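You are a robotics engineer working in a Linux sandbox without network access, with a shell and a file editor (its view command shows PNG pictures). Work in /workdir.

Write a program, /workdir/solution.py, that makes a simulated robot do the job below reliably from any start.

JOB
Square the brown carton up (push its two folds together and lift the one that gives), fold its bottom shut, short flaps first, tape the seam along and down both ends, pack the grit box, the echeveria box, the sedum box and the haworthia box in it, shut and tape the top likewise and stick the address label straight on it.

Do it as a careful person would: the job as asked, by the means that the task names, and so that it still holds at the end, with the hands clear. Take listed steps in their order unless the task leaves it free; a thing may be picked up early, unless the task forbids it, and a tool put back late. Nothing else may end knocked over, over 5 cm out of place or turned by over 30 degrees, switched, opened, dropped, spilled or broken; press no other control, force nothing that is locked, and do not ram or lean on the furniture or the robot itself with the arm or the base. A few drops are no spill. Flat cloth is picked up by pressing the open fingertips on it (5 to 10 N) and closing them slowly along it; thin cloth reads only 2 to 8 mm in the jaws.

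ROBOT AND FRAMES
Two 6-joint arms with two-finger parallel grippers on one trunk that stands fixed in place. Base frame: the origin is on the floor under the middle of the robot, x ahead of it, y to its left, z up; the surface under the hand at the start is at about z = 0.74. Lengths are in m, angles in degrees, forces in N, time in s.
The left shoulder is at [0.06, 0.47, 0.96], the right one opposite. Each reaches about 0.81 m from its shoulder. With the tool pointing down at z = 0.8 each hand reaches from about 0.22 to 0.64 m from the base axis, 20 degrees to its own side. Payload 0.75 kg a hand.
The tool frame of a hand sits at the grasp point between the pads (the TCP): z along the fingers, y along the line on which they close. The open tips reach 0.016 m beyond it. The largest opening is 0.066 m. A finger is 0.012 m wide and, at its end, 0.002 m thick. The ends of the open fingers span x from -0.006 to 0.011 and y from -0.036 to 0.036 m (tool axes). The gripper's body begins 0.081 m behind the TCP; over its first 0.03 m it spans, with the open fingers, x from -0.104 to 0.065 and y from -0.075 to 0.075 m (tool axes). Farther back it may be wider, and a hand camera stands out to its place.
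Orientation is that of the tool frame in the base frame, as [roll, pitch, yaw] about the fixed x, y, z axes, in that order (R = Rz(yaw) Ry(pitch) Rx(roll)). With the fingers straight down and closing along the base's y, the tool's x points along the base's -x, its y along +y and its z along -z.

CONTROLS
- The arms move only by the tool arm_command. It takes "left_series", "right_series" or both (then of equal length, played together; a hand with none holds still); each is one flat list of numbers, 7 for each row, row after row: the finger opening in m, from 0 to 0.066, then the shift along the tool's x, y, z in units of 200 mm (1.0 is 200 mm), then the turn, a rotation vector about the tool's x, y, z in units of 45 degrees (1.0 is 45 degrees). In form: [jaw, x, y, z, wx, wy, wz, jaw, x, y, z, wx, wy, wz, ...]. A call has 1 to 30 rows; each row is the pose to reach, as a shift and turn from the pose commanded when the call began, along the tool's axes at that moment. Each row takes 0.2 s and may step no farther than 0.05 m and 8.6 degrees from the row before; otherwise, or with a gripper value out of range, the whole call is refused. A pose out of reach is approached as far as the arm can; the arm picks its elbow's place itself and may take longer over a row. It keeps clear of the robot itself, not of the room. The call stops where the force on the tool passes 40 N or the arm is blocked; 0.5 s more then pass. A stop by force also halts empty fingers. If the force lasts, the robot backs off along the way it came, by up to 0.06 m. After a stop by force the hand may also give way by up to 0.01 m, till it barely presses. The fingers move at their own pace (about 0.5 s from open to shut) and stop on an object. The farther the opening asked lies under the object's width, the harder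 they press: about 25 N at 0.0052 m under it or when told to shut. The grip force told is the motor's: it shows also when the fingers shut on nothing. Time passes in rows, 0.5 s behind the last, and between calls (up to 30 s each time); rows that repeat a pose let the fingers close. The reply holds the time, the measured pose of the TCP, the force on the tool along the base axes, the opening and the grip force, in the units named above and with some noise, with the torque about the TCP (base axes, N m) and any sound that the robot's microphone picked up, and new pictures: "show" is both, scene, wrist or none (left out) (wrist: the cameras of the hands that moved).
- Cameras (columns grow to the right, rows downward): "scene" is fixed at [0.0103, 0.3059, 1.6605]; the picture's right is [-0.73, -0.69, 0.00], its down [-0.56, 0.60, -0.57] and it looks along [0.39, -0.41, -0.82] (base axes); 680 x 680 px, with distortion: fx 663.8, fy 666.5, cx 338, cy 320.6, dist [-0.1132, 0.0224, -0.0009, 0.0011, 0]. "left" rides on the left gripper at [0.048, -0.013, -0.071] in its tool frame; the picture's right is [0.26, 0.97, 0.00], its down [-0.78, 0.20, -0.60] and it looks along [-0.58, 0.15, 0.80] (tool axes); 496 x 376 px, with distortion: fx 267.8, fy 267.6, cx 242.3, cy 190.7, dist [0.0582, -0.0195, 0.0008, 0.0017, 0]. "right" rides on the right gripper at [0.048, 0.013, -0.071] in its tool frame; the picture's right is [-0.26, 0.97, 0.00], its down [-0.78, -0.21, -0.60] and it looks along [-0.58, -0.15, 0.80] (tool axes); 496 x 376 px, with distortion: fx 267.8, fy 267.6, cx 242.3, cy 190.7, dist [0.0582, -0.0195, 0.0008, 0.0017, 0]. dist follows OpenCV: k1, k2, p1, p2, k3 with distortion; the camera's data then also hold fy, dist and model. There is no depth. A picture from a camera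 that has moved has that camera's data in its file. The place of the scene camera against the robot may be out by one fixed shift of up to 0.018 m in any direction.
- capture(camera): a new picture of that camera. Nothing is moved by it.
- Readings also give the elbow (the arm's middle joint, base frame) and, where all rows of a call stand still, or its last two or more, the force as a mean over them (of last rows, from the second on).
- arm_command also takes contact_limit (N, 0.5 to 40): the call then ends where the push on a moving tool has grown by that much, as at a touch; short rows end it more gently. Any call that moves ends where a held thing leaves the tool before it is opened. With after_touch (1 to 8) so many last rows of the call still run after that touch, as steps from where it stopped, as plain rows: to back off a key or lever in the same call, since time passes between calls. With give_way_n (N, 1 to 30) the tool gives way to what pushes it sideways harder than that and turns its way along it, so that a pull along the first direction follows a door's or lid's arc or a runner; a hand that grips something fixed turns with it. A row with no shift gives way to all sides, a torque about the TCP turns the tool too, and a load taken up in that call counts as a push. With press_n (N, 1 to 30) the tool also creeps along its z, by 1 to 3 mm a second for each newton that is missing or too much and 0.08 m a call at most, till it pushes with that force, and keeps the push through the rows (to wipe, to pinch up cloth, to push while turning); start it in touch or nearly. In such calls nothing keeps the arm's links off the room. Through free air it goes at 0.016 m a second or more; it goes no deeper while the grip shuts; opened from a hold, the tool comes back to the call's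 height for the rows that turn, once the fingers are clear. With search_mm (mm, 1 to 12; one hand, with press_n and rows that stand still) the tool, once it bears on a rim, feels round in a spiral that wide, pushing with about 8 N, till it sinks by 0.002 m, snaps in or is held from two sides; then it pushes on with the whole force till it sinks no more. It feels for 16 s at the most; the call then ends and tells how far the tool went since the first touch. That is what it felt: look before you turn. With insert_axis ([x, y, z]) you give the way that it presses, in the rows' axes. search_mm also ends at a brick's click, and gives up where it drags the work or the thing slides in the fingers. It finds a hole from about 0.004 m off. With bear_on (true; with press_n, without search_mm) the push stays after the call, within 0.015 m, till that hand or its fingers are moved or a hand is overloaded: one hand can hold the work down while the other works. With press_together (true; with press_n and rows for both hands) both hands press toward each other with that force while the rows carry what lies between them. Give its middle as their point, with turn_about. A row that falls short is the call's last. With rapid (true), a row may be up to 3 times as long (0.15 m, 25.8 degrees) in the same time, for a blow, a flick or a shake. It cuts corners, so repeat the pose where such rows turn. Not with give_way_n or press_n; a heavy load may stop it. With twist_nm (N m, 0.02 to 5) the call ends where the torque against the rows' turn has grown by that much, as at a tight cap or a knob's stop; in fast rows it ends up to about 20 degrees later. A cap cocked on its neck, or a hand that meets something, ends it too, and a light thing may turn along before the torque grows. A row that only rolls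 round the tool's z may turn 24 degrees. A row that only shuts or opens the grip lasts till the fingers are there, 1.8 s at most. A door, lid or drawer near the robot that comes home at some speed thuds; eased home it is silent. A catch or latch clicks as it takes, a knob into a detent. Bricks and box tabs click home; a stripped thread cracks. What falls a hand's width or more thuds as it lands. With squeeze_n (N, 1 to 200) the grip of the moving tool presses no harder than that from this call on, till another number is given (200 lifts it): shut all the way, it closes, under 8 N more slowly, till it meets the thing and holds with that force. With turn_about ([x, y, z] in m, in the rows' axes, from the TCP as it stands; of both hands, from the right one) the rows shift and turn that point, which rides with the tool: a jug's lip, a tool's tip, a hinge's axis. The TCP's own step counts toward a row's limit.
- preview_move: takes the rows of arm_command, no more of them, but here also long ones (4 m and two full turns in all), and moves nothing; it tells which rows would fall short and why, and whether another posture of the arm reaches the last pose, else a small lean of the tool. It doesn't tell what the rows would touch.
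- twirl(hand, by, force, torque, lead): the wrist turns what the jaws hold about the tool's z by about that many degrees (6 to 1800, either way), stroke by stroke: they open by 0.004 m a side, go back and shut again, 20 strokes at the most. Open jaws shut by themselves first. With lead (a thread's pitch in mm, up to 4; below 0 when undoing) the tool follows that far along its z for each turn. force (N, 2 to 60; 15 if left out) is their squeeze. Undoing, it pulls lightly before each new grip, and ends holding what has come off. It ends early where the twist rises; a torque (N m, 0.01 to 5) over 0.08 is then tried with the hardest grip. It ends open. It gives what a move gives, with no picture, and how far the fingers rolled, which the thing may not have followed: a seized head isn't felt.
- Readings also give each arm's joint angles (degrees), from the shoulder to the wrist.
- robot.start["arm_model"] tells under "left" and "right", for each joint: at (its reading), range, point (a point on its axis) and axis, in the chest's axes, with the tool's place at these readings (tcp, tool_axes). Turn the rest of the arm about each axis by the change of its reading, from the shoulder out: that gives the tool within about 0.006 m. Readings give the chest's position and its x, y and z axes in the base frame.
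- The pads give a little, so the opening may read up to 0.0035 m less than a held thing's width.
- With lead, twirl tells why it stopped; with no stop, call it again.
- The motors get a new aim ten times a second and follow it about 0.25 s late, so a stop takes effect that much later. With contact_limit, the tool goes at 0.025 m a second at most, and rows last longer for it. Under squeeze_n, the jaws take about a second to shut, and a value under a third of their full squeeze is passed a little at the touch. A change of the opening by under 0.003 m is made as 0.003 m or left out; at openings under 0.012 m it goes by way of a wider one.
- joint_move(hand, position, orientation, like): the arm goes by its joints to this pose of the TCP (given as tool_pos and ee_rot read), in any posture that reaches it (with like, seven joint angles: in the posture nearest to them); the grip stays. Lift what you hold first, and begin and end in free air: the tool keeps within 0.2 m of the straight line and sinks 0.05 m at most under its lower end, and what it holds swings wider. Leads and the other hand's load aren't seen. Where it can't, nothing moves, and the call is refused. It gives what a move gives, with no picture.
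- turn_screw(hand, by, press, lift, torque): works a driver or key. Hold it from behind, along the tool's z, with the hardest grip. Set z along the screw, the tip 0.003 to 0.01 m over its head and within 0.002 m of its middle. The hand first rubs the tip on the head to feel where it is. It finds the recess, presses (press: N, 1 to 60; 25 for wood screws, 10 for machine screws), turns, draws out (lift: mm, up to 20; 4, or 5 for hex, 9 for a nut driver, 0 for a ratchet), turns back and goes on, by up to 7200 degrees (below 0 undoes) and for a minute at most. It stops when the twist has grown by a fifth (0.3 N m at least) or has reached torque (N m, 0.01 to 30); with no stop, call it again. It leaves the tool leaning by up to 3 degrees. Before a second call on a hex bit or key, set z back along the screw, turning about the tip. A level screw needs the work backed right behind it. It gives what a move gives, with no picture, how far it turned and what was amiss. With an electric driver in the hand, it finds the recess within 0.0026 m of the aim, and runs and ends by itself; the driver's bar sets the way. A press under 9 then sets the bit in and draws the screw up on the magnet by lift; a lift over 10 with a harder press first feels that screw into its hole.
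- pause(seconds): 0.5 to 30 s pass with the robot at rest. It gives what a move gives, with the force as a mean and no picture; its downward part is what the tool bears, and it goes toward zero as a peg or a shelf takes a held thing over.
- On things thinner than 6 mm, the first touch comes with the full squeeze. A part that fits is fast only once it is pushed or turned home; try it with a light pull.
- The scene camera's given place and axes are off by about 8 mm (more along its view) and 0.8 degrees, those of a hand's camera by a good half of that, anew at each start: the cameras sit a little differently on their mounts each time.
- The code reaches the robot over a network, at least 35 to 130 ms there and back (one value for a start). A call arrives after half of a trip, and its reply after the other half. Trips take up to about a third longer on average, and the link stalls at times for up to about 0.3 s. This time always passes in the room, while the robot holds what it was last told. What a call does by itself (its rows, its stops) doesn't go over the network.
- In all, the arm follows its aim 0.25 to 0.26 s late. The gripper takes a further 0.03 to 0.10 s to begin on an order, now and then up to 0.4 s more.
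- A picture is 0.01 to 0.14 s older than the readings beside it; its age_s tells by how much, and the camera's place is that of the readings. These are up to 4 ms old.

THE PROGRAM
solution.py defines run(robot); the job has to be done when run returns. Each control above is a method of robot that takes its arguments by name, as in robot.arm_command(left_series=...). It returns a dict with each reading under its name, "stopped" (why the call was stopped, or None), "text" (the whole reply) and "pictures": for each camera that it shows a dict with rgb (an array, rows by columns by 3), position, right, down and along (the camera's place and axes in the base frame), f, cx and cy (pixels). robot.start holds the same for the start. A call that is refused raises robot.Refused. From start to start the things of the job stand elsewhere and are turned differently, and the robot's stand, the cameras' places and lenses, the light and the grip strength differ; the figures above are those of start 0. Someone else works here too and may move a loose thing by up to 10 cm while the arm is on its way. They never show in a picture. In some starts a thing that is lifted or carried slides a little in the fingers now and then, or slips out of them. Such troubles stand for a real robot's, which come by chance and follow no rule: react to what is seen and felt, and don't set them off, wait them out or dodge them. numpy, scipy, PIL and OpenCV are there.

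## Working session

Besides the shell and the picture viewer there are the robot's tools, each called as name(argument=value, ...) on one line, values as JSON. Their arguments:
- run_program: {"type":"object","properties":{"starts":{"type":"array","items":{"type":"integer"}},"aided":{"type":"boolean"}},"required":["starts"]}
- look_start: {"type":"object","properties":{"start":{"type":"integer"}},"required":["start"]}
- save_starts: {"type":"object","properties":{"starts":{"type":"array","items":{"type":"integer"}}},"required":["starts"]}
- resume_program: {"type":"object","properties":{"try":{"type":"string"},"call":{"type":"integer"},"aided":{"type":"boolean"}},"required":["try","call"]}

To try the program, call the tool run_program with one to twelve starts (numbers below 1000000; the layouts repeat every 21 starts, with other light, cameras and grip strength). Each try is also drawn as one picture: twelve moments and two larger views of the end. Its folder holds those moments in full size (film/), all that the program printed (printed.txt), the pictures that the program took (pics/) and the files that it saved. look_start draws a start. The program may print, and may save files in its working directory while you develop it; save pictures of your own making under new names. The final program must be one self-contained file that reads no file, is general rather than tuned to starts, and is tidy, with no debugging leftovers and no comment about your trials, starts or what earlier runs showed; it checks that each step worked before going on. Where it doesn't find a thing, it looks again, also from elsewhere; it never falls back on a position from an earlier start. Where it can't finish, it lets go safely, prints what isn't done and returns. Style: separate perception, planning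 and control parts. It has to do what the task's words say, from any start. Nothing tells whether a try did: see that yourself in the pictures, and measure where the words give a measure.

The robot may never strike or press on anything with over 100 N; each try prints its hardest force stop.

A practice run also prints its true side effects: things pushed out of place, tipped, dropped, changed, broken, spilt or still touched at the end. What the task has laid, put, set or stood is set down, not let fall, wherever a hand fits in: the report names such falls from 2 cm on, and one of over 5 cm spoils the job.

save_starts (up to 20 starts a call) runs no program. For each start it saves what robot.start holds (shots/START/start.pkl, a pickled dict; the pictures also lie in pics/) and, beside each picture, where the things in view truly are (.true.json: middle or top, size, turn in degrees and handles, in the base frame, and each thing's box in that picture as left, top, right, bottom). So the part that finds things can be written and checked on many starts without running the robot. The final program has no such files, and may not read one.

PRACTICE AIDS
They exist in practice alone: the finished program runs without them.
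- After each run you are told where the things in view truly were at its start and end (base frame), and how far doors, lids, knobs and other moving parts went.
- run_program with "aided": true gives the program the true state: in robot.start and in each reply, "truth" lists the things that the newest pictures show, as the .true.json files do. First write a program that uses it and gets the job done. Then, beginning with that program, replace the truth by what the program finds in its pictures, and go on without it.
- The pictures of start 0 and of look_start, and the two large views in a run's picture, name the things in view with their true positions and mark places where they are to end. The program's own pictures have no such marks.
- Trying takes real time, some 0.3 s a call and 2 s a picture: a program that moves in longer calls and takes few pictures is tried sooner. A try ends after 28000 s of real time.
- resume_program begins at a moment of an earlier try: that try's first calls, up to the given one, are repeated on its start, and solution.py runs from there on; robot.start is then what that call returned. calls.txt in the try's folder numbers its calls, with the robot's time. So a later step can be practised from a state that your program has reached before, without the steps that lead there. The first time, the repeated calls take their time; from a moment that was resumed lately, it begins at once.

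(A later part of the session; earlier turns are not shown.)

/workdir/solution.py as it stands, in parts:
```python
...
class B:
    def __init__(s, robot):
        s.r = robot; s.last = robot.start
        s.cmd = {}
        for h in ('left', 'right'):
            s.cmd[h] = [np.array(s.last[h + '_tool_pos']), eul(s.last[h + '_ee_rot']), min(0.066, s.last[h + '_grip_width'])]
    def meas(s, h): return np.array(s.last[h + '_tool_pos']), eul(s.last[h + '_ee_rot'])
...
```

View /workdir/tmp/a.png

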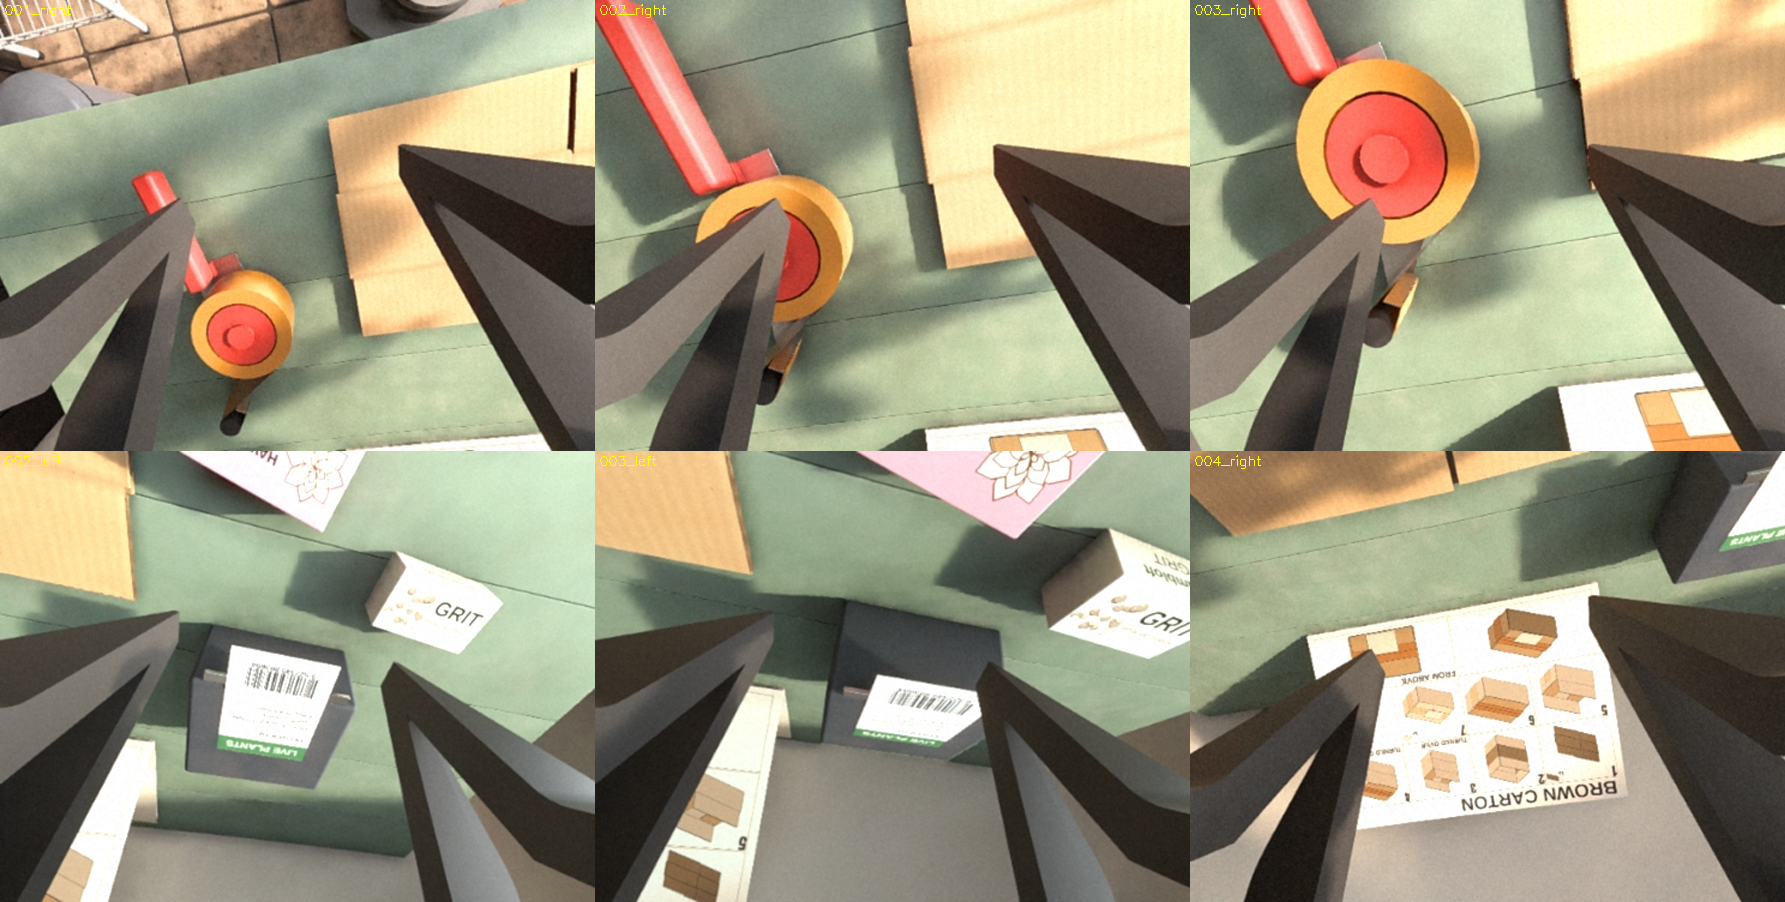

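```bash
cd /workdir; python3 -c "
import cv2, numpy as np
def crop(i,x,y,w,h,s): return cv2.resize(cv2.imread(f'shots/{i}/pics/000_scene.png')[y:y+h,x:x+w],None,fx=s,fy=s,interpolation=cv2.INTER_CUBIC)
a=crop(2,420,450,240,180,4); b=crop(4,410,500,240,180,4)
c=crop(2,210,165,160,120,6); d=crop(6,250,155,160,120,6)
cv2.imwrite('tmp/a.png',np.vstack([np.hstack([a,b]),np.hstack([c,d])]))
"
```

```text
(no output)
```

View /workdir/tmp/a.png

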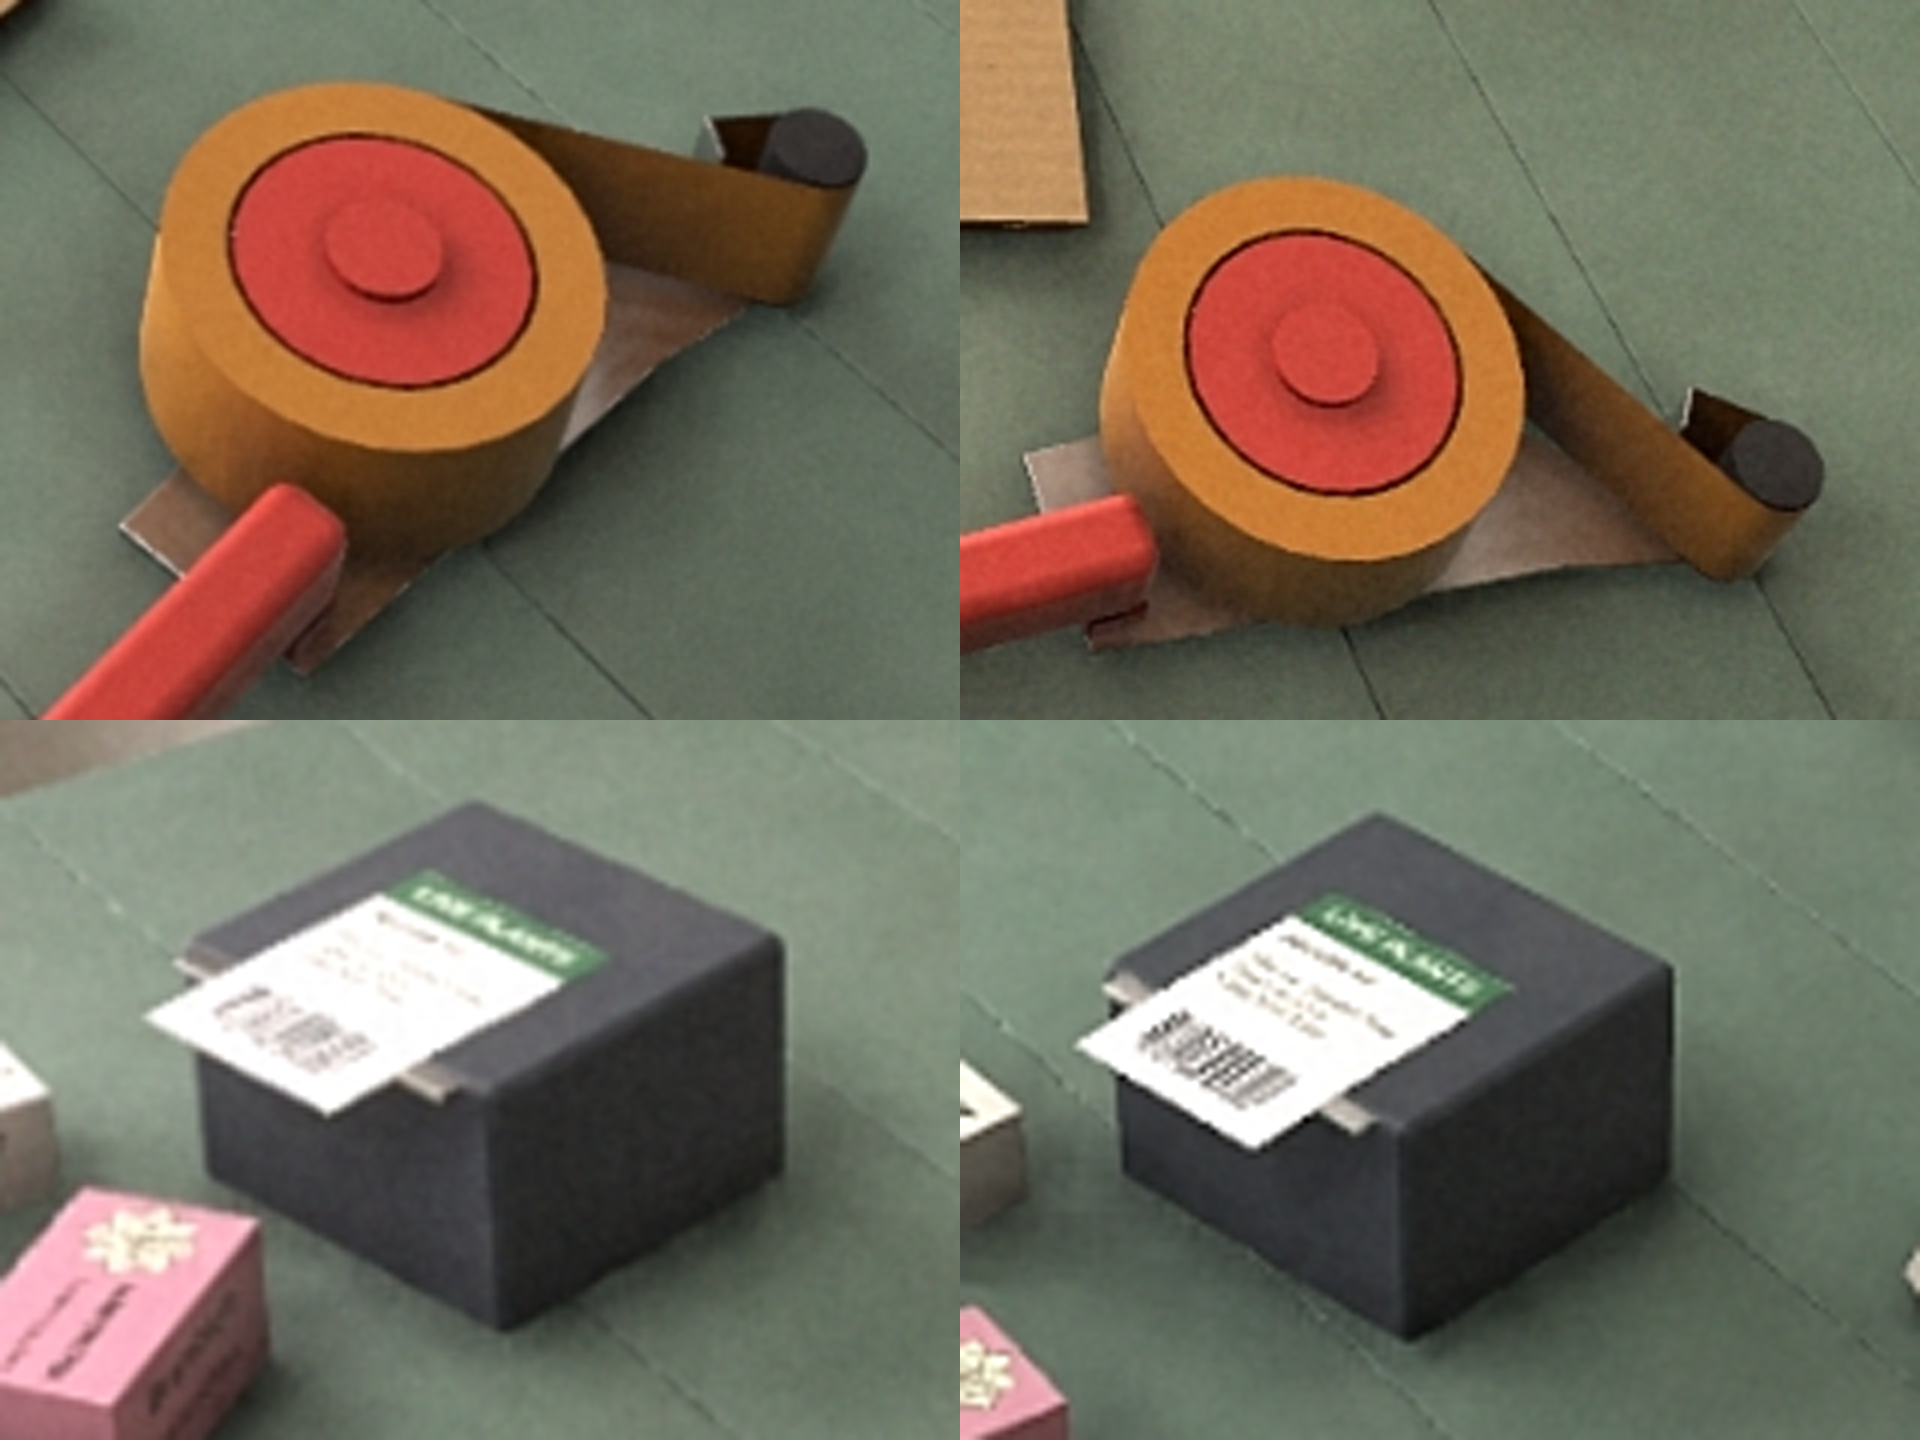

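```bash
cd /workdir; cat > dev/cam.py <<'EOF'
import numpy as np, cv2, json
class Cam:
    def __init__(s, d):
        s.p = np.array(d['position'], float)
        R = np.array([d['right'], d['down'], d['along']], float)
        u, _, vt = np.linalg.svd(R); s.R = u @ vt
        s.K = np.array([[d['f'], 0, d['cx']], [0, d.get('fy', d['f']), d['cy']], [0, 0, 1.]])
        s.dist = np.array(d.get('dist', [0] * 5), float); s.rgb = d.get('rgb')
    def proj(s, P):
        P = np.asarray(P, float); q = (P - s.p) @ s.R.T
        z = np.maximum(q[..., 2], 1e-4); x = q[..., 0] / z; y = q[..., 1] / z
        r2 = np.minimum(x * x + y * y, 2.5); k1, k2, p1, p2, k3 = s.dist
        g = 1 + r2 * (k1 + r2 * (k2 + r2 * k3))
        return np.stack([s.K[0, 0] * (x * g + 2 * p1 * x * y + p2 * (r2 + 2 * x * x)) + s.K[0, 2], s.K[1, 1] * (y * g + p1 * (r2 + 2 * y * y) + 2 * p2 * x * y) + s.K[1, 2]], -1)
    def ray(s, uv):
        uv = np.asarray(uv, float); n = cv2.undistortPoints(uv.reshape(-1, 1, 2), s.K, s.dist).reshape(-1, 2)
        d = np.c_[n, np.ones(len(n))] @ s.R
        return (d / np.linalg.norm(d, axis=1)[:, None]).reshape(uv.shape[:-1] + (3,))
    def on_z(s, uv, z):
        d = s.ray(uv); return s.p + d * ((z - s.p[2]) / d[..., 2])[..., None]
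    def top(s, z, x0, x1, y0, y1, res=0.001):
        X, Y = np.meshgrid(np.arange(x1, x0, -res), np.arange(y1, y0, -res), indexing='ij')
        uv = s.proj(np.stack([X, Y, X * 0 + z], -1)).astype(np.float32)
        return cv2.remap(s.rgb, uv[..., 0], uv[..., 1], cv2.INTER_CUBIC)
def load(path):
    d = json.load(open(path + '.json')); d['rgb'] = cv2.imread(path + '.png')[..., ::-1].copy(); return Cam(d)
EOF
cat > tmp/t.py <<'EOF'
import sys; sys.path.insert(0,'dev')
from cam import *
c=load('shots/8/pics/000_scene'); r=load('runs/002_start8/pics/001_right'); r2=load('runs/002_start8/pics/003_right')
out=[]
for cam in (c,r,r2):
    im=cam.top(0.793,0.33,0.73,-0.60,-0.33,0.0005)
    for k in range(0,800,100): cv2.line(im,(0,k),(10,k),(255,255,0)); cv2.putText(im,'%.2f'%(0.73-k*0.0005),(12,k+4),0,0.4,(255,255,0))
    for k in range(0,540,100): cv2.line(im,(k,0),(k,10),(255,255,0)); cv2.putText(im,'%.2f'%(-0.33-k*0.0005),(k,22),0,0.4,(255,255,0))
    out.append(im)
cv2.imwrite('tmp/a.png',np.hstack(out)[...,::-1])
EOF
python3 tmp/t.py
```

```text
(no output)
```

View /workdir/tmp/a.png

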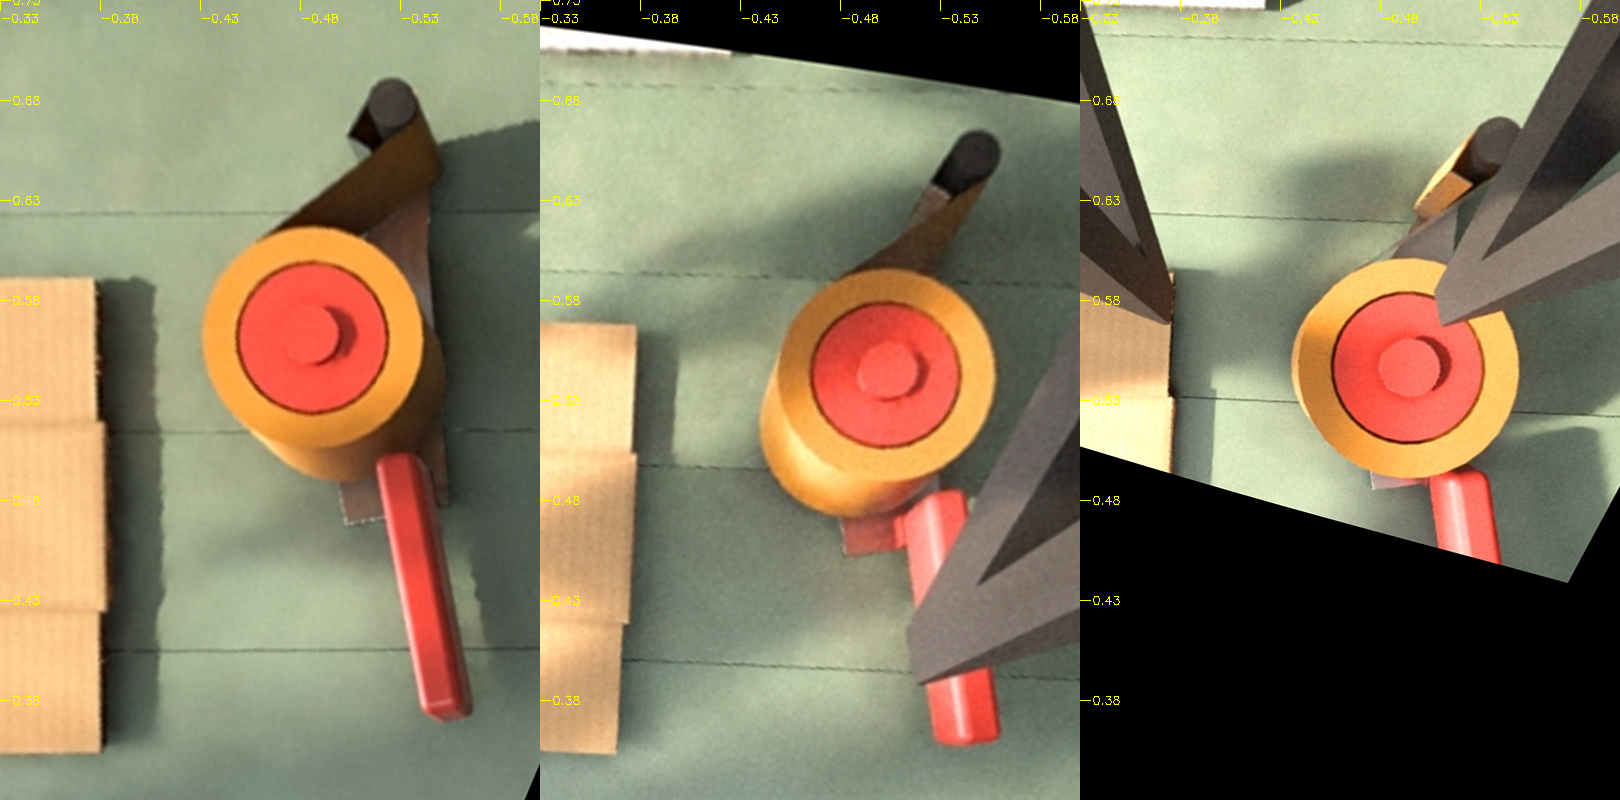

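```bash
cd /workdir; cat > dev/kin.py <<'EOF'
import math
import numpy as np
from scipy.spatial.transform import Rotation as Rot
np.set_printoptions(precision=4, suppress=True, linewidth=170)
def vec(*a): return np.array(a, float)
def unit(v): return np.asarray(v, float) / np.linalg.norm(v)
def eul(e): return Rot.from_euler('xyz', e, degrees=True).as_matrix()
def Rx(a):
    c, s = math.cos(math.radians(a)), math.sin(math.radians(a)); return np.array([[1, 0, 0], [0, c, -s], [0, s, c]])
def Ry(a):
    c, s = math.cos(math.radians(a)), math.sin(math.radians(a)); return np.array([[c, 0, s], [0, 1, 0], [-s, 0, c]])
def Rz(a):
    c, s = math.cos(math.radians(a)), math.sin(math.radians(a)); return np.array([[c, -s, 0], [s, c, 0], [0, 0, 1]])
def rotvec(R): return np.degrees(Rot.from_matrix(R).as_rotvec())
def rot(v): return Rot.from_rotvec(np.radians(v)).as_matrix()
def wrap(a): return (a + 180) % 360 - 180
def aim(yaw, lean, roll=0):
    """tool pointing down, leaned by `lean` toward azimuth `yaw`, rolled about its own z"""
    return Rz(yaw) @ Ry(180 - lean) @ Rz(roll)
def frame(z, y):
    z = unit(z); y = unit(np.asarray(y, float) - z * np.dot(y, z)); return np.column_stack([np.cross(y, z), y, z])
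SIDE = {'left': -1, 'right': 1}
SHOULDER = {'left': vec(0.06, 0.47, 0.96), 'right': vec(0.06, -0.47, 0.96)}
L1, L2, L3, BEND = 0.30594, 0.3, 0.2, 11.31
LO = vec(-175, -104, 16, -175, -105, -175); HI = vec(175, 70, 178, 175, 126, 175)
def fk(h, q):
    s = SIDE[h]; A = Rz(s * q[0])
    e = SHOULDER[h] + A @ Ry(q[1] + BEND)[:, 2] * L1
    F = A @ Ry(q[1] + q[2]); w = e + F[:, 2] * L2
    R = F @ Rz(s * q[3]) @ Ry(q[4]) @ Rz(s * q[5])
    return w + R[:, 2] * L3, R, e, w
def ik(h, p, R, flip=False):
    s = SIDE[h]; w = np.asarray(p) - R[:, 2] * L3 - SHOULDER[h]
    d = np.linalg.norm(w); c = (d * d - L1 * L1 - L2 * L2) / (2 * L1 * L2)
    if c > 1: return None
    b = math.acos(max(c, -1)); a = math.atan2(math.hypot(w[0], w[1]), w[2]) - math.atan2(L2 * math.sin(b), L1 + L2 * math.cos(b))
    yaw = math.degrees(math.atan2(w[1], w[0])); q2 = math.degrees(a) - BEND; q3 = math.degrees(b) + BEND
    M = (Rz(yaw) @ Ry(q2 + q3)).T @ R
    q5 = math.degrees(math.acos(np.clip(M[2, 2], -1, 1))); q4 = math.degrees(math.atan2(M[1, 2], M[0, 2])); q6 = math.degrees(math.atan2(M[2, 1], -M[2, 0]))
    if flip: q4, q5, q6 = wrap(q4 + 180), -q5, wrap(q6 + 180)
    return vec(s * yaw, q2, q3, s * q4, q5, s * q6)
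def margin(q): return -99 if q is None else float(min((q - LO).min(), (HI - q).min()))
EOF
cat > dev/mot.py <<'EOF'
import pickle, os, time, json
from kin import *
HANDS = ('left', 'right')
class Bot:
    def __init__(s, robot, resume=None):
        s.r = robot; s.last = dict(robot.start); s.n = 0; s.truth = {}; s.mem = {}
        if resume:
            st = pickle.load(open('/workdir/runs/%s/st_%d.pkl' % resume, 'rb')); s.cmd = st['cmd']; s.truth = st['truth']; s.mem = st['mem']; s.n = resume[1]
            s.last = dict(st['last'])
        else:
            s.cmd = {h: [*s.meas(h), 0.066] for h in HANDS}
        s.note(robot.start, False)
    def note(s, r, count=True):
        s.last.update(r); s.n += count
        for t in r.get('truth') or []: s.truth[t['name'].replace('brown carton ', '')] = t
        s.save()
    def save(s):
        pickle.dump(dict(cmd=s.cmd, truth=s.truth, mem=s.mem, last={k: v for k, v in s.last.items() if k != 'pictures'}), open('st_%d.pkl' % s.n, 'wb'))
    def meas(s, h): return np.array(s.last[h + '_tool_pos']), eul(s.last[h + '_ee_rot'])
    def q(s, h): return np.array(s.last[h + '_joint angles'])[[0, 1, 3, 4, 5, 6]]
    def force(s, h): return np.array(s.last[h + '_force'])
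    def sync(s, h): s.cmd[h][:2] = s.meas(h)
    def snap(s, cam):
        r = s.r.capture(camera=cam); s.note(r); return r['pictures'][cam]
    def pause(s, t):
        s.note(s.r.pause(seconds=t))
    def jmove(s, h, p, R, flip=False):
        q = ik(h, p, R, flip); assert margin(q) > 0, (h, p, q)
        r = s.r.joint_move(hand=h, position=[float(x) for x in p], orientation=[float(x) for x in Rot.from_matrix(R).as_euler('xyz', degrees=True)], like=[float(x) for x in np.insert(q, 2, 0)])
        s.cmd[h][:2] = np.array(p, float), R; s.note(r)
    def go(s, v=0.035, w=7, hold=0, show=None, kw={}, **t):
        """t: hand -> waypoint (p, R, jaw) or list of them; lists are played together"""
        t = {h: (x if isinstance(x, list) else [x]) for h, x in t.items()}
        K = max(len(x) for x in t.values()); rows = {h: [] for h in t}; at = {h: list(s.cmd[h]) for h in t}
        for k in range(K):
            n = 1; seg = {}
            for h, x in t.items():
                p, R, j = x[min(k, len(x) - 1)]; p0, R0, j0 = at[h]
                p = p0 if p is None else np.array(p, float); R = R0 if R is None else R; j = j0 if j is None else j
                rv = rotvec(R0.T @ R); seg[h] = (p0, R0, p - p0, rv, j); at[h] = [p, R, j]
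                n = max(n, math.ceil(np.linalg.norm(p - p0) / v - 1e-6), math.ceil(np.linalg.norm(rv) / w - 1e-6))
            for h, (p0, R0, d, rv, j) in seg.items():
                rows[h] += [[p0 + d * i / n, R0 @ rot(rv * i / n), j] for i in range(1, n + 1)]
        for h in rows:
            rows[h] += [rows[h][-1]] * hold
            m = [max(margin(ik(h, p, R)), margin(ik(h, p, R, True))) for p, R, j in rows[h]]
            if min(m) < 0:
                k = int(np.argmin(m)); print('!! unreachable', h, k, len(m), rows[h][k][0], ik(h, *rows[h][k][:2]))
        N = len(rows[h]); size = math.ceil(N / math.ceil(N / 24))
        for a in range(0, N, size):
            args = dict(kw)
            for h in rows:
                p0, R0, _ = s.cmd[h]; flat = []
                for p, R, j in rows[h][a:a + size]:
                    flat += [j, *(R0.T @ (p - p0) / 0.2), *(rotvec(R0.T @ R) / 45)]
                args[h + '_series'] = [float(x) for x in flat]
                s.cmd[h] = list(rows[h][a:a + size][-1])
            if show and a + size >= N: args['show'] = show
            r = s.r.arm_command(**args); s.note(r)
            odd = {k: x for k, x in r.items() if k not in ('text', 'truth', 'pictures', 'time') and x is not None and not k.startswith(('left_', 'right_', 'chest', 'left joints', 'right joints'))}
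            if odd: print('   call', s.n, odd)
            if r['stopped'] or any('reach' in k for k in odd):
                for h in rows: s.sync(h)
                s.save(); return False
        return True
    def tell(s, tag='', hands=HANDS):
        for h in hands:
            p, R = s.meas(h)
            print('%3d %s %s p' % (s.n, tag, h[0]), p, 'e', np.round((p - s.cmd[h][0]) * 1000, 1), np.round(rotvec(R @ s.cmd[h][1].T), 1), 'F', s.force(h), 'g', s.last[h + '_grip_width'], s.last[h + '_grasp_force'])
    def carton(s):
        fresh = {t['name'].replace('brown carton ', '') for t in s.last.get('truth') or []}
        c = s.truth['brown carton']
        print('    carton', c['centre'], c['yaw'], c.get('tilt'), '' if 'brown carton' in fresh else '(old)', ' '.join('%s=%d' % (''.join(w[0] for w in k.split()), t['now']) for k, t in sorted(s.truth.items()) if 'now' in t and k in fresh))
EOF
cat > dev/hdr.py <<'EOF'
import sys; sys.path.insert(0, '/workdir/dev')
from mot import *
from cam import Cam
EOF
cat dev/hdr.py > solution.py; cat >> solution.py <<'EOF'
def run(robot):
    b = Bot(robot)
    for h in HANDS: print(fk(h, b.q(h))[0] - b.meas(h)[0], ik(h, *b.meas(h)), b.q(h))
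    c = b.truth['brown carton']; C = vec(*c['centre'][:2], 0.74); A = Rz(c['yaw'])
    W = lambda x, y, z: C + A @ vec(x, y, z)
    ya = c['yaw']
    RL = frame(A @ vec(0.35, 0.35, -0.87), A @ vec(0, 1, 0)); RR = frame(A @ vec(-0.2, 0, -1), A @ vec(0, 1, 0))
    for nm, RL in (('a', RL), ('b', RL @ Rz(180))): print(ik('left', W(-0.125, 0, 0.02), RL))
    RL = RL @ Rz(180)
    print(ik('right', W(0.28, 0, 0.02), RR), ik('right', W(0.28, 0, 0.02), RR @ Rz(180)))
    RL = aim(ya + 30, 30, 0); RR = aim(ya + 180, 10, 0)
    print(ik('left', W(-0.125, 0, 0.02), RL), ik('right', W(0.28, 0, 0.02), RR))
    b.go(left=(W(-0.13, 0, 0.12), RL, 0.0), right=(W(0.285, 0, 0.12), RR, 0.0)); b.tell('above')
    b.pause(1); b.tell('rest')
    b.go(left=(W(-0.13, 0, 0.04), RL, 0.0), right=(W(0.285, 0, 0.04), RR, 0.0), hold=3); b.tell('low')
    for z in (0.03, 0.025, 0.02, 0.015, 0.01, 0.005, 0.0, -0.005):
        b.go(left=(W(-0.13, 0, z), RL, 0.0), right=(W(0.285, 0, z), RR, 0.0), hold=3); b.tell('z%.3f' % z)
    b.go(left=(W(-0.13, 0, 0.015), RL, 0.0), right=(W(0.285, 0, 0.015), RR, 0.0), hold=3, show='both'); b.tell('back')
EOF
```

```text
(no output)
```

run_program(starts=[8], aided=true)

```text
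start 8: the program ran to its end; ended at 19 s after 12 calls; force stops 1, the hardest at 49 N; side effects: post haworthia is still touched; picture: runs/003_start8/film.png
truly, at the start (base frame, m): brown carton middle [0.48, -0.105, 0.742], turned -90.0 degrees; grit box middle [0.548, 0.219, 0.756], turned 83.0 degrees; brown carton inside top [0.438, -0.105, 0.818], turned -90.0 degrees; echeveria box middle [0.349, 0.087, 0.76], turned -48.0 degrees; sedum box middle [0.379, 0.201, 0.76], turned -173.0 degrees; haworthia box middle [0.478, 0.089, 0.76], turned -103.0 degrees; address label middle [0.628, 0.12, 0.815], turned -90.0 degrees; brown carton left bottom flap middle [0.398, -0.07, 0.748], turned to 0.0 degrees (shut 90.0, open 0.0); brown carton front bottom flap middle [0.394, -0.105, 0.742], turned to 0.0 degrees (shut 90.0, open 0.0); brown carton back bottom flap middle [0.394, -0.255, 0.751], turned to 0.0 degrees (shut 90.0, open 0.0); brown carton left wall middle [0.48, -0.07, 0.748], turned to 2.0 degrees (shut 90.0, open 0.0); brown carton right bottom flap middle [0.397, -0.29, 0.744], turned to -0.0 degrees (shut 90.0, open 0.0); brown carton back wall middle [0.48, -0.255, 0.751], turned to 178.0 degrees (shut 90.0, open 0.0); brown carton right wall middle [0.48, -0.29, 0.744], turned to 2.0 degrees (shut 90.0, open 0.0); brown carton left top flap middle [0.562, -0.07, 0.748], turned to 0.0 degrees (shut 90.0, open 0.0); brown carton front top flap middle [0.566, -0.105, 0.742], turned to 0.0 degrees (shut 90.0, open 0.0)
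truly, at the end (base frame, m): brown carton middle [0.48, -0.106, 0.742], turned -90.0 degrees; grit box middle [0.548, 0.219, 0.756], turned 83.0 degrees; brown carton inside top [0.438, -0.106, 0.818], turned -90.0 degrees; echeveria box middle [0.349, 0.087, 0.76], turned -48.0 degrees; sedum box middle [0.379, 0.201, 0.76], turned -173.0 degrees; haworthia box middle [0.479, 0.101, 0.76], turned -102.0 degrees; address label middle [0.628, 0.12, 0.815], turned -90.0 degrees; brown carton left wall middle [0.48, -0.071, 0.748], turned to 2.0 degrees (shut 90.0, open 0.0); brown carton right wall middle [0.48, -0.291, 0.744], turned to 2.0 degrees (shut 90.0, open 0.0); brown carton left bottom flap middle [0.398, -0.071, 0.748], turned to 0.0 degrees (shut 90.0, open 0.0); brown carton left top flap middle [0.563, -0.071, 0.748], turned to 0.0 degrees (shut 90.0, open 0.0); brown carton right top flap middle [0.562, -0.291, 0.744], turned to -0.0 degrees (shut 90.0, open 0.0); brown carton right bottom flap middle [0.397, -0.291, 0.744], turned to -0.0 degrees (shut 90.0, open 0.0); brown carton back wall middle [0.48, -0.256, 0.751], turned to 178.0 degrees (shut 90.0, open 0.0); red tape gun middle [0.519, -0.506, 0.769], turned 10.0 degrees; brown carton front bottom flap middle [0.394, -0.106, 0.742], turned to 0.0 degrees (shut 90.0, open 0.0)
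truly, parts that move: brown carton left bottom flap turns from 90 (shut) to 0 (open) degrees: 0 at the start, 0 to 0 on the way, 0 at the end; brown carton front bottom flap turns from 90 (shut) to 0 (open) degrees: 0 at the start, 0 to 0 on the way, 0 at the end; brown carton back bottom flap turns from 90 (shut) to 0 (open) degrees: 0 at the start, 0 to 0 on the way, 0 at the end; brown carton left wall turns from 90 (shut) to 0 (open) degrees: 2 at the start, 2 to 2 on the way, 2 at the end; brown carton right bottom flap turns from 90 (shut) to 0 (open) degrees: -0 at the start, -0 to -0 on the way, -0 at the end; brown carton back wall turns from 90 (shut) to 0 (open) degrees: 178 at the start, 178 to 178 on the way, 178 at the end; brown carton right wall turns from 90 (shut) to 0 (open) degrees: 2 at the start, 2 to 2 on the way, 2 at the end; brown carton left top flap turns from 90 (shut) to 0 (open) degrees: 0 at the start, 0 to 0 on the way, 0 at the end
low l p [0.4797 0.0205 0.786 ] e [-0.3 -4.5  6. ] [-0.3 -0.3 -0.1] F [0.3 0.  2.7] g 0.0 25.5
  3 low r p [ 0.4828 -0.3823  0.7825] e [2.8 7.7 2.5] [ 1.2 -0.4  0. ] F [1.5 0.5 1.5] g 0.0 26.3
  4 z0.030 l p [0.4793 0.0209 0.7753] e [-0.7 -4.1  5.3] [-0.3 -0.1 -0.1] F [-1.7  0.2  2.9] g 0.0 26.1
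  4 z0.030 r p [ 0.4825 -0.3832  0.7729] e [2.5 6.8 2.9] [ 0.9 -0.4  0.1] F [1.5 0.2 1.6] g 0.0 26.3
  5 z0.025 l p [0.4805 0.02   0.7738] e [ 0.5 -5.   8.8] [-0.6 -0.4  0.1] F [-2.7  1.8  4.5] g 0.0 25.8
  5 z0.025 r p [ 0.4815 -0.3837  0.7668] e [1.5 6.3 1.8] [ 0.8 -0.1  0.1] F [-0.3 -0.2  1.7] g 0.0 25.7
  6 z0.020 l p [0.4807 0.0184 0.7721] e [ 0.7 -6.6 12.1] [-0.9 -0.7 -0.1] F [-3.4  2.3  7.3] g 0.0 26.2
  6 z0.020 r p [ 0.4816 -0.3837  0.7619] e [1.6 6.3 1.9] [ 0.8 -0.1 -0. ] F [0.2 1.  2.6] g 0.0 25.7
  7 z0.015 l p [0.4812 0.0157 0.7693] e [ 1.2 -9.3 14.3] [-1.1 -0.9 -0.1] F [-5.1  1.7  9.1] g 0.0 25.5
  7 z0.015 r p [ 0.4816 -0.3838  0.7579] e [1.6 6.2 2.9] [ 0.8 -0.2  0.1] F [-1.1 -0.5  7.1] g 0.0 26.0
  8 z0.010 l p [0.4816 0.0143 0.7677] e [  1.6 -10.7  17.7] [-1.4 -1.3 -0.3] F [-2.4  1.5 10.5] g 0.0 25.7
  8 z0.010 r p [ 0.4817 -0.3839  0.7578] e [1.7 6.1 7.8] [ 1.  -0.2  0.1] F [-7.6 -1.9 17.8] g 0.0 26.0
  9 z0.005 l p [0.482  0.0129 0.7658] e [  2.  -12.1  20.8] [-1.6 -1.5 -0.4] F [-3.2  0.9 10.3] g 0.0 25.7
  9 z0.005 r p [ 0.4819 -0.384   0.7577] e [ 1.9  6.  12.7] [ 1.1 -0.3  0. ] F [-10.7  -2.6  25.5] g 0.0 25.4
 10 z0.000 l p [0.4823 0.0103 0.7631] e [  2.3 -14.7  23.1] [-1.8 -1.8 -0.6] F [-3.4  0.1 13.1] g 0.0 26.0
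 10 z0.000 r p [ 0.4821 -0.3841  0.7575] e [ 2.1  5.9 17.5] [ 1.2 -0.3  0. ] F [-13.7  -3.5  34.2] g 0.0 25.4
   call 11 {'stopped': 'stopped in row 3 (right hand): the force on the tool passed its limit at 49 N (the readings are from after the stop); the commanded pose is now the measured one', 'stops so far': '1, the hardest at 49 N', 'stopped in row 3 (right hand)': 'the force on the tool passed its limit at 49 N (the readings are from after the stop); the commanded pose is now the measured one'}
 11 z-0.005 l p [0.4822 0.0085 0.7624] e [0. 0. 0.] [0. 0. 0.] F [-1.2  1.6  1.3] g 0.0 26.1
 11 z-0.005 r p [ 0.4839 -0.3843  0.7583] e [0. 0. 0.] [0. 0. 0.] F [ 0.8  0.3 -0.1] g 0.0 0.0
   call 12 {'stops so far': '1, the hardest at 49 N'}
 12 back l p [0.4785 0.0158 0.7584] e [-1.5 -9.2  3.4] [-0.9 -0.7 -0.2] F [ 5.4 -6.6 -0.2] g 0.0 25.4
 12 back r p [ 0.4836 -0.3843  0.7581] e [3.6 5.7 3.1] [ 0.7 -1.   0. ] F [4.4 2.3 3.3] g 0.0 0.1
```

```bash
cd /workdir; cat dev/hdr.py > solution.py; cat >> solution.py <<'EOF'
def run(robot):
    b = Bot(robot)
    RL = aim(-70, 50, 0)
    L = (vec(0.33, 0.08, 1.04), RL, 0.066)
    b.go(right=(vec(0.36, -0.17, 0.98), aim(0, 0), 0.066), left=(vec(0.33, 0.13, 1.04), RL, 0.066), show='both')
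    for roll, j in ((0, 0.0), (90, 0.0), (90, 0.066)):
        b.go(right=(vec(0.36, -0.17, 0.98), aim(0, 0, roll), j), left=(vec(0.33, 0.13, 1.04), RL, 0.066), hold=3, show='both'); b.tell()
EOF
```

```text
(no output)
```

run_program(starts=[11])

```text
start 11: the program ran to its end; ended at 11 s after 4 calls; force stops 0; side effects: none; picture: runs/004_start11/film.png
truly, at the start (base frame, m): brown carton middle [0.413, -0.126, 0.742], turned -96.0 degrees; grit box middle [0.463, 0.155, 0.756], turned 92.0 degrees; brown carton inside top [0.371, -0.122, 0.818], turned -96.0 degrees; echeveria box middle [0.351, 0.087, 0.76], turned -63.0 degrees; sedum box middle [0.385, 0.266, 0.76], turned -77.0 degrees; haworthia box middle [0.485, 0.033, 0.76], turned 178.0 degrees; address label middle [0.562, 0.193, 0.815], turned -103.0 degrees; brown carton left bottom flap middle [0.335, -0.083, 0.748], turned to 0.0 degrees (shut 90.0, open 0.0); brown carton front bottom flap middle [0.327, -0.118, 0.742], turned to 0.0 degrees (shut 90.0, open 0.0); brown carton left wall middle [0.417, -0.091, 0.748], turned to 2.0 degrees (shut 90.0, open 0.0); brown carton back bottom flap middle [0.313, -0.267, 0.751], turned to 0.0 degrees (shut 90.0, open 0.0); brown carton back wall middle [0.399, -0.276, 0.751], turned to 178.0 degrees (shut 90.0, open 0.0); brown carton right bottom flap middle [0.313, -0.302, 0.744], turned to -0.0 degrees (shut 90.0, open 0.0); brown carton left top flap middle [0.499, -0.099, 0.748], turned to 0.0 degrees (shut 90.0, open 0.0); brown carton front top flap middle [0.499, -0.135, 0.742], turned to 0.0 degrees (shut 90.0, open 0.0); brown carton right wall middle [0.395, -0.311, 0.744], turned to 2.0 degrees (shut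 90.0, open 0.0)
truly, at the end (base frame, m): grit box middle [0.463, 0.155, 0.756], turned 92.0 degrees; brown carton inside top [0.371, -0.122, 0.818], turned -96.0 degrees; echeveria box middle [0.351, 0.087, 0.76], turned -63.0 degrees; sedum box middle [0.385, 0.266, 0.76], turned -77.0 degrees; haworthia box middle [0.485, 0.033, 0.76], turned 178.0 degrees; address label middle [0.562, 0.193, 0.815], turned -103.0 degrees; brown carton front bottom flap middle [0.327, -0.118, 0.742], turned to 0.0 degrees (shut 90.0, open 0.0); brown carton left bottom flap middle [0.335, -0.083, 0.748], turned to 0.0 degrees (shut 90.0, open 0.0); brown carton left wall middle [0.417, -0.091, 0.748], turned to 2.0 degrees (shut 90.0, open 0.0); brown carton back bottom flap middle [0.313, -0.267, 0.751], turned to 0.0 degrees (shut 90.0, open 0.0); brown carton back wall middle [0.399, -0.276, 0.751], turned to 178.0 degrees (shut 90.0, open 0.0); brown carton right bottom flap middle [0.313, -0.302, 0.744], turned to -0.0 degrees (shut 90.0, open 0.0); brown carton left top flap middle [0.499, -0.099, 0.748], turned to 0.0 degrees (shut 90.0, open 0.0); brown carton front top flap middle [0.499, -0.135, 0.742], turned to 0.0 degrees (shut 90.0, open 0.0); brown carton right wall middle [0.395, -0.311, 0.744], turned to 2.0 degrees (shut 90.0, open 0.0); brown carton back top flap middle [0.485, -0.284, 0.751], turned to 0.0 degrees (shut 90.0, open 0.0)
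truly, parts that move: brown carton left bottom flap turns from 90 (shut) to 0 (open) degrees: 0 at the start, 0 to 0 on the way, 0 at the end; brown carton front bottom flap turns from 90 (shut) to 0 (open) degrees: 0 at the start, 0 to 0 on the way, 0 at the end; brown carton left wall turns from 90 (shut) to 0 (open) degrees: 2 at the start, 2 to 2 on the way, 2 at the end; brown carton back bottom flap turns from 90 (shut) to 0 (open) degrees: 0 at the start, 0 to 0 on the way, 0 at the end; brown carton back wall turns from 90 (shut) to 0 (open) degrees: 178 at the start, 178 to 178 on the way, 178 at the end; brown carton right bottom flap turns from 90 (shut) to 0 (open) degrees: -0 at the start, -0 to -0 on the way, -0 at the end; brown carton left top flap turns from 90 (shut) to 0 (open) degrees: 0 at the start, 0 to 0 on the way, 0 at the end; brown carton front top flap turns from 90 (shut) to 0 (open) degrees: 0 at the start, 0 to 0 on the way, 0 at the end
  2  l p [0.3287 0.1284 1.0403] e [-1.3 -1.6  0.3] [ 0.1  0.3 -0.3] F [ 3.  -2.3  1.3] g 0.066 0.1
  2  r p [ 0.3597 -0.1673  0.9845] e [-0.3  2.7  4.5] [ 0.6 -0.4 -0.2] F [0.7 0.1 2. ] g 0.0 25.3
  3  l p [0.3288 0.1287 1.0401] e [-1.2 -1.3  0.1] [ 0.1  0.3 -0.2] F [ 1.  -1.2  0.1] g 0.066 0.1
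  3  r p [ 0.36   -0.1684  0.9818] e [0.  1.6 1.8] [ 0.3 -0.3  0.6] F [ 0.  -0.5  1.5] g 0.0 25.6
  4  l p [0.3288 0.1288 1.04  ] e [-1.2 -1.2  0. ] [ 0.1  0.3 -0.2] F [ 1.7 -1.6 -0.1] g 0.066 0.1
  4  r p [ 0.3598 -0.1683  0.9816] e [-0.2  1.7  1.6] [ 0.3 -0.2  0.5] F [-0.2  0.4  0.7] g 0.066 0.0
```

```bash
cd /workdir; cat > tmp/t.py <<'EOF'
import sys,pickle; sys.path.insert(0,'dev')
from cam import *
from kin import *
out=[]
for n,(cam,axes) in ((1,('left',0)),(3,('left',1)),(4,('left',1)),(1,('scene',0)),(3,('scene',1)),(4,('scene',1))):
    c=load('runs/004_start11/pics/%03d_%s'%(n,cam)); st=pickle.load(open('runs/004_start11/st_%d.pkl'%n,'rb'))['last']
    p=np.array(st['right_tool_pos']); R=eul(st['right_ee_rot'])
    if n==1:
        c=load('runs/004_start11/pics/002_%s'%(cam))
    U,V=np.meshgrid(np.arange(-0.12,0.12,0.0005),np.arange(-0.22,0.04,0.0005))
    P=p+U[...,None]*R[:,axes]+V[...,None]*R[:,2]
    uv=c.proj(P).astype(np.float32); im=cv2.remap(c.rgb,uv[...,0],uv[...,1],cv2.INTER_CUBIC)
    im=(255*(im/255.)**0.6).astype(np.uint8)
    for k in range(0,520,40): cv2.line(im,(0,k),(480,k),(255,255,0)) if k%80==40 else 0; cv2.putText(im,'%d'%(-220+k/2),(2,k+4),0,0.4,(255,0,0))
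    for k in range(0,480,40): cv2.line(im,(k,480),(k,520),(255,255,0)); cv2.putText(im,'%d'%(-120+k/2),(k,515),0,0.4,(255,0,0))
    cv2.line(im,(240,0),(240,520),(0,255,255))
    out.append(im)
cv2.imwrite('tmp/a.png',np.vstack([np.hstack(out[:3]),np.hstack(out[3:])])[...,::-1])
EOF
python3 tmp/t.py
```

```text
(no output)
```

View /workdir/tmp/a.png

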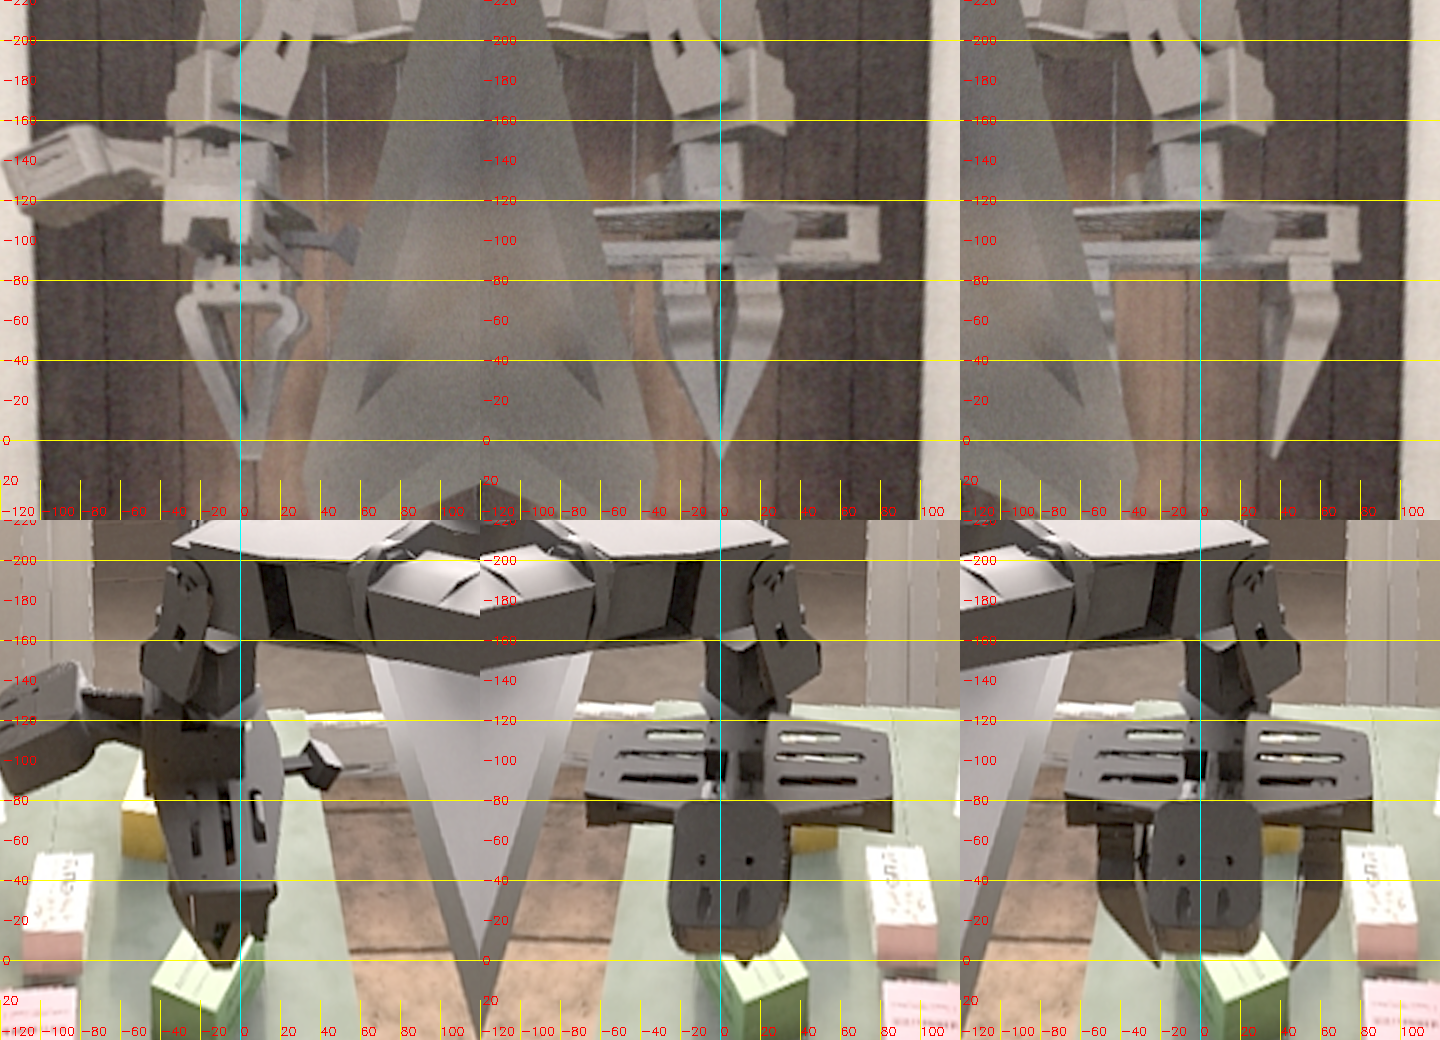

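```bash
cd /workdir; cat dev/hdr.py > solution.py; cat >> solution.py <<'EOF'
def run(robot):
    b = Bot(robot)
    c = b.truth['brown carton']; C = vec(*c['centre'][:2], 0.74); A = Rz(c['yaw'])
    W = lambda x, y, z: C + A @ vec(x, y, z)
    ya = c['yaw']
    RL = aim(ya + 40, 14, 0)
    RR = aim(ya + 180, 25, 90)
    off = lambda R, x, y: -R @ vec(x, y, 0.016)
    b.go(left=(W(-0.122, 0, 0.12), RL, 0.0), right=(W(0.30, 0, 0.15), RR, 0.04))
    b.go(left=(W(-0.122, 0, 0.002) + off(RL, 0, 0), RL, 0.0), hold=2); b.tell('down'); b.carton()
    RL = aim(ya, 28, 0)
    b.go(left=(W(-0.10, 0, 0.0) + off(RL, 0, 0), RL, 0.0), v=0.01, w=4, hold=2); b.tell('shift'); b.carton()
    c = b.truth['brown carton']; C = vec(*c['centre'][:2], 0.74)
    s = np.sign(RR[2, 1]) * -1
    o = off(RR, 0, s * 0.02)
    b.go(right=(W(0.275, 0, 0.03) + o, RR, 0.04))
    b.go(right=(W(0.275, 0, -0.003) + o, RR, 0.04), v=0.01, hold=2, show='both'); b.tell('down'); b.carton()
    for x, z in ((0.26, -0.002), (0.25, 0.0), (0.245, 0.005), (0.245, 0.015)):
        b.go(right=(W(x, 0, z) + o, RR, 0.04), v=0.005, hold=2); b.tell('push'); b.carton()
    for a in (15, 30, 45, 60, 75, 90):
        r = 0.135
        b.go(right=(W(0.11 + r * math.cos(math.radians(a)), 0, r * math.sin(math.radians(a))) + o, RR, 0.04), v=0.01, hold=2, show='scene' if a in (30, 60, 90) else None); b.tell('a%d' % a); b.carton()
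    b.pause(3); b.carton()
    b.go(right=(W(0.2, 0, 0.15) + o, RR, 0.04), v=0.01, hold=2, show='scene'); b.carton()
    b.pause(5); b.carton()
EOF
```

```text
(no output)
```

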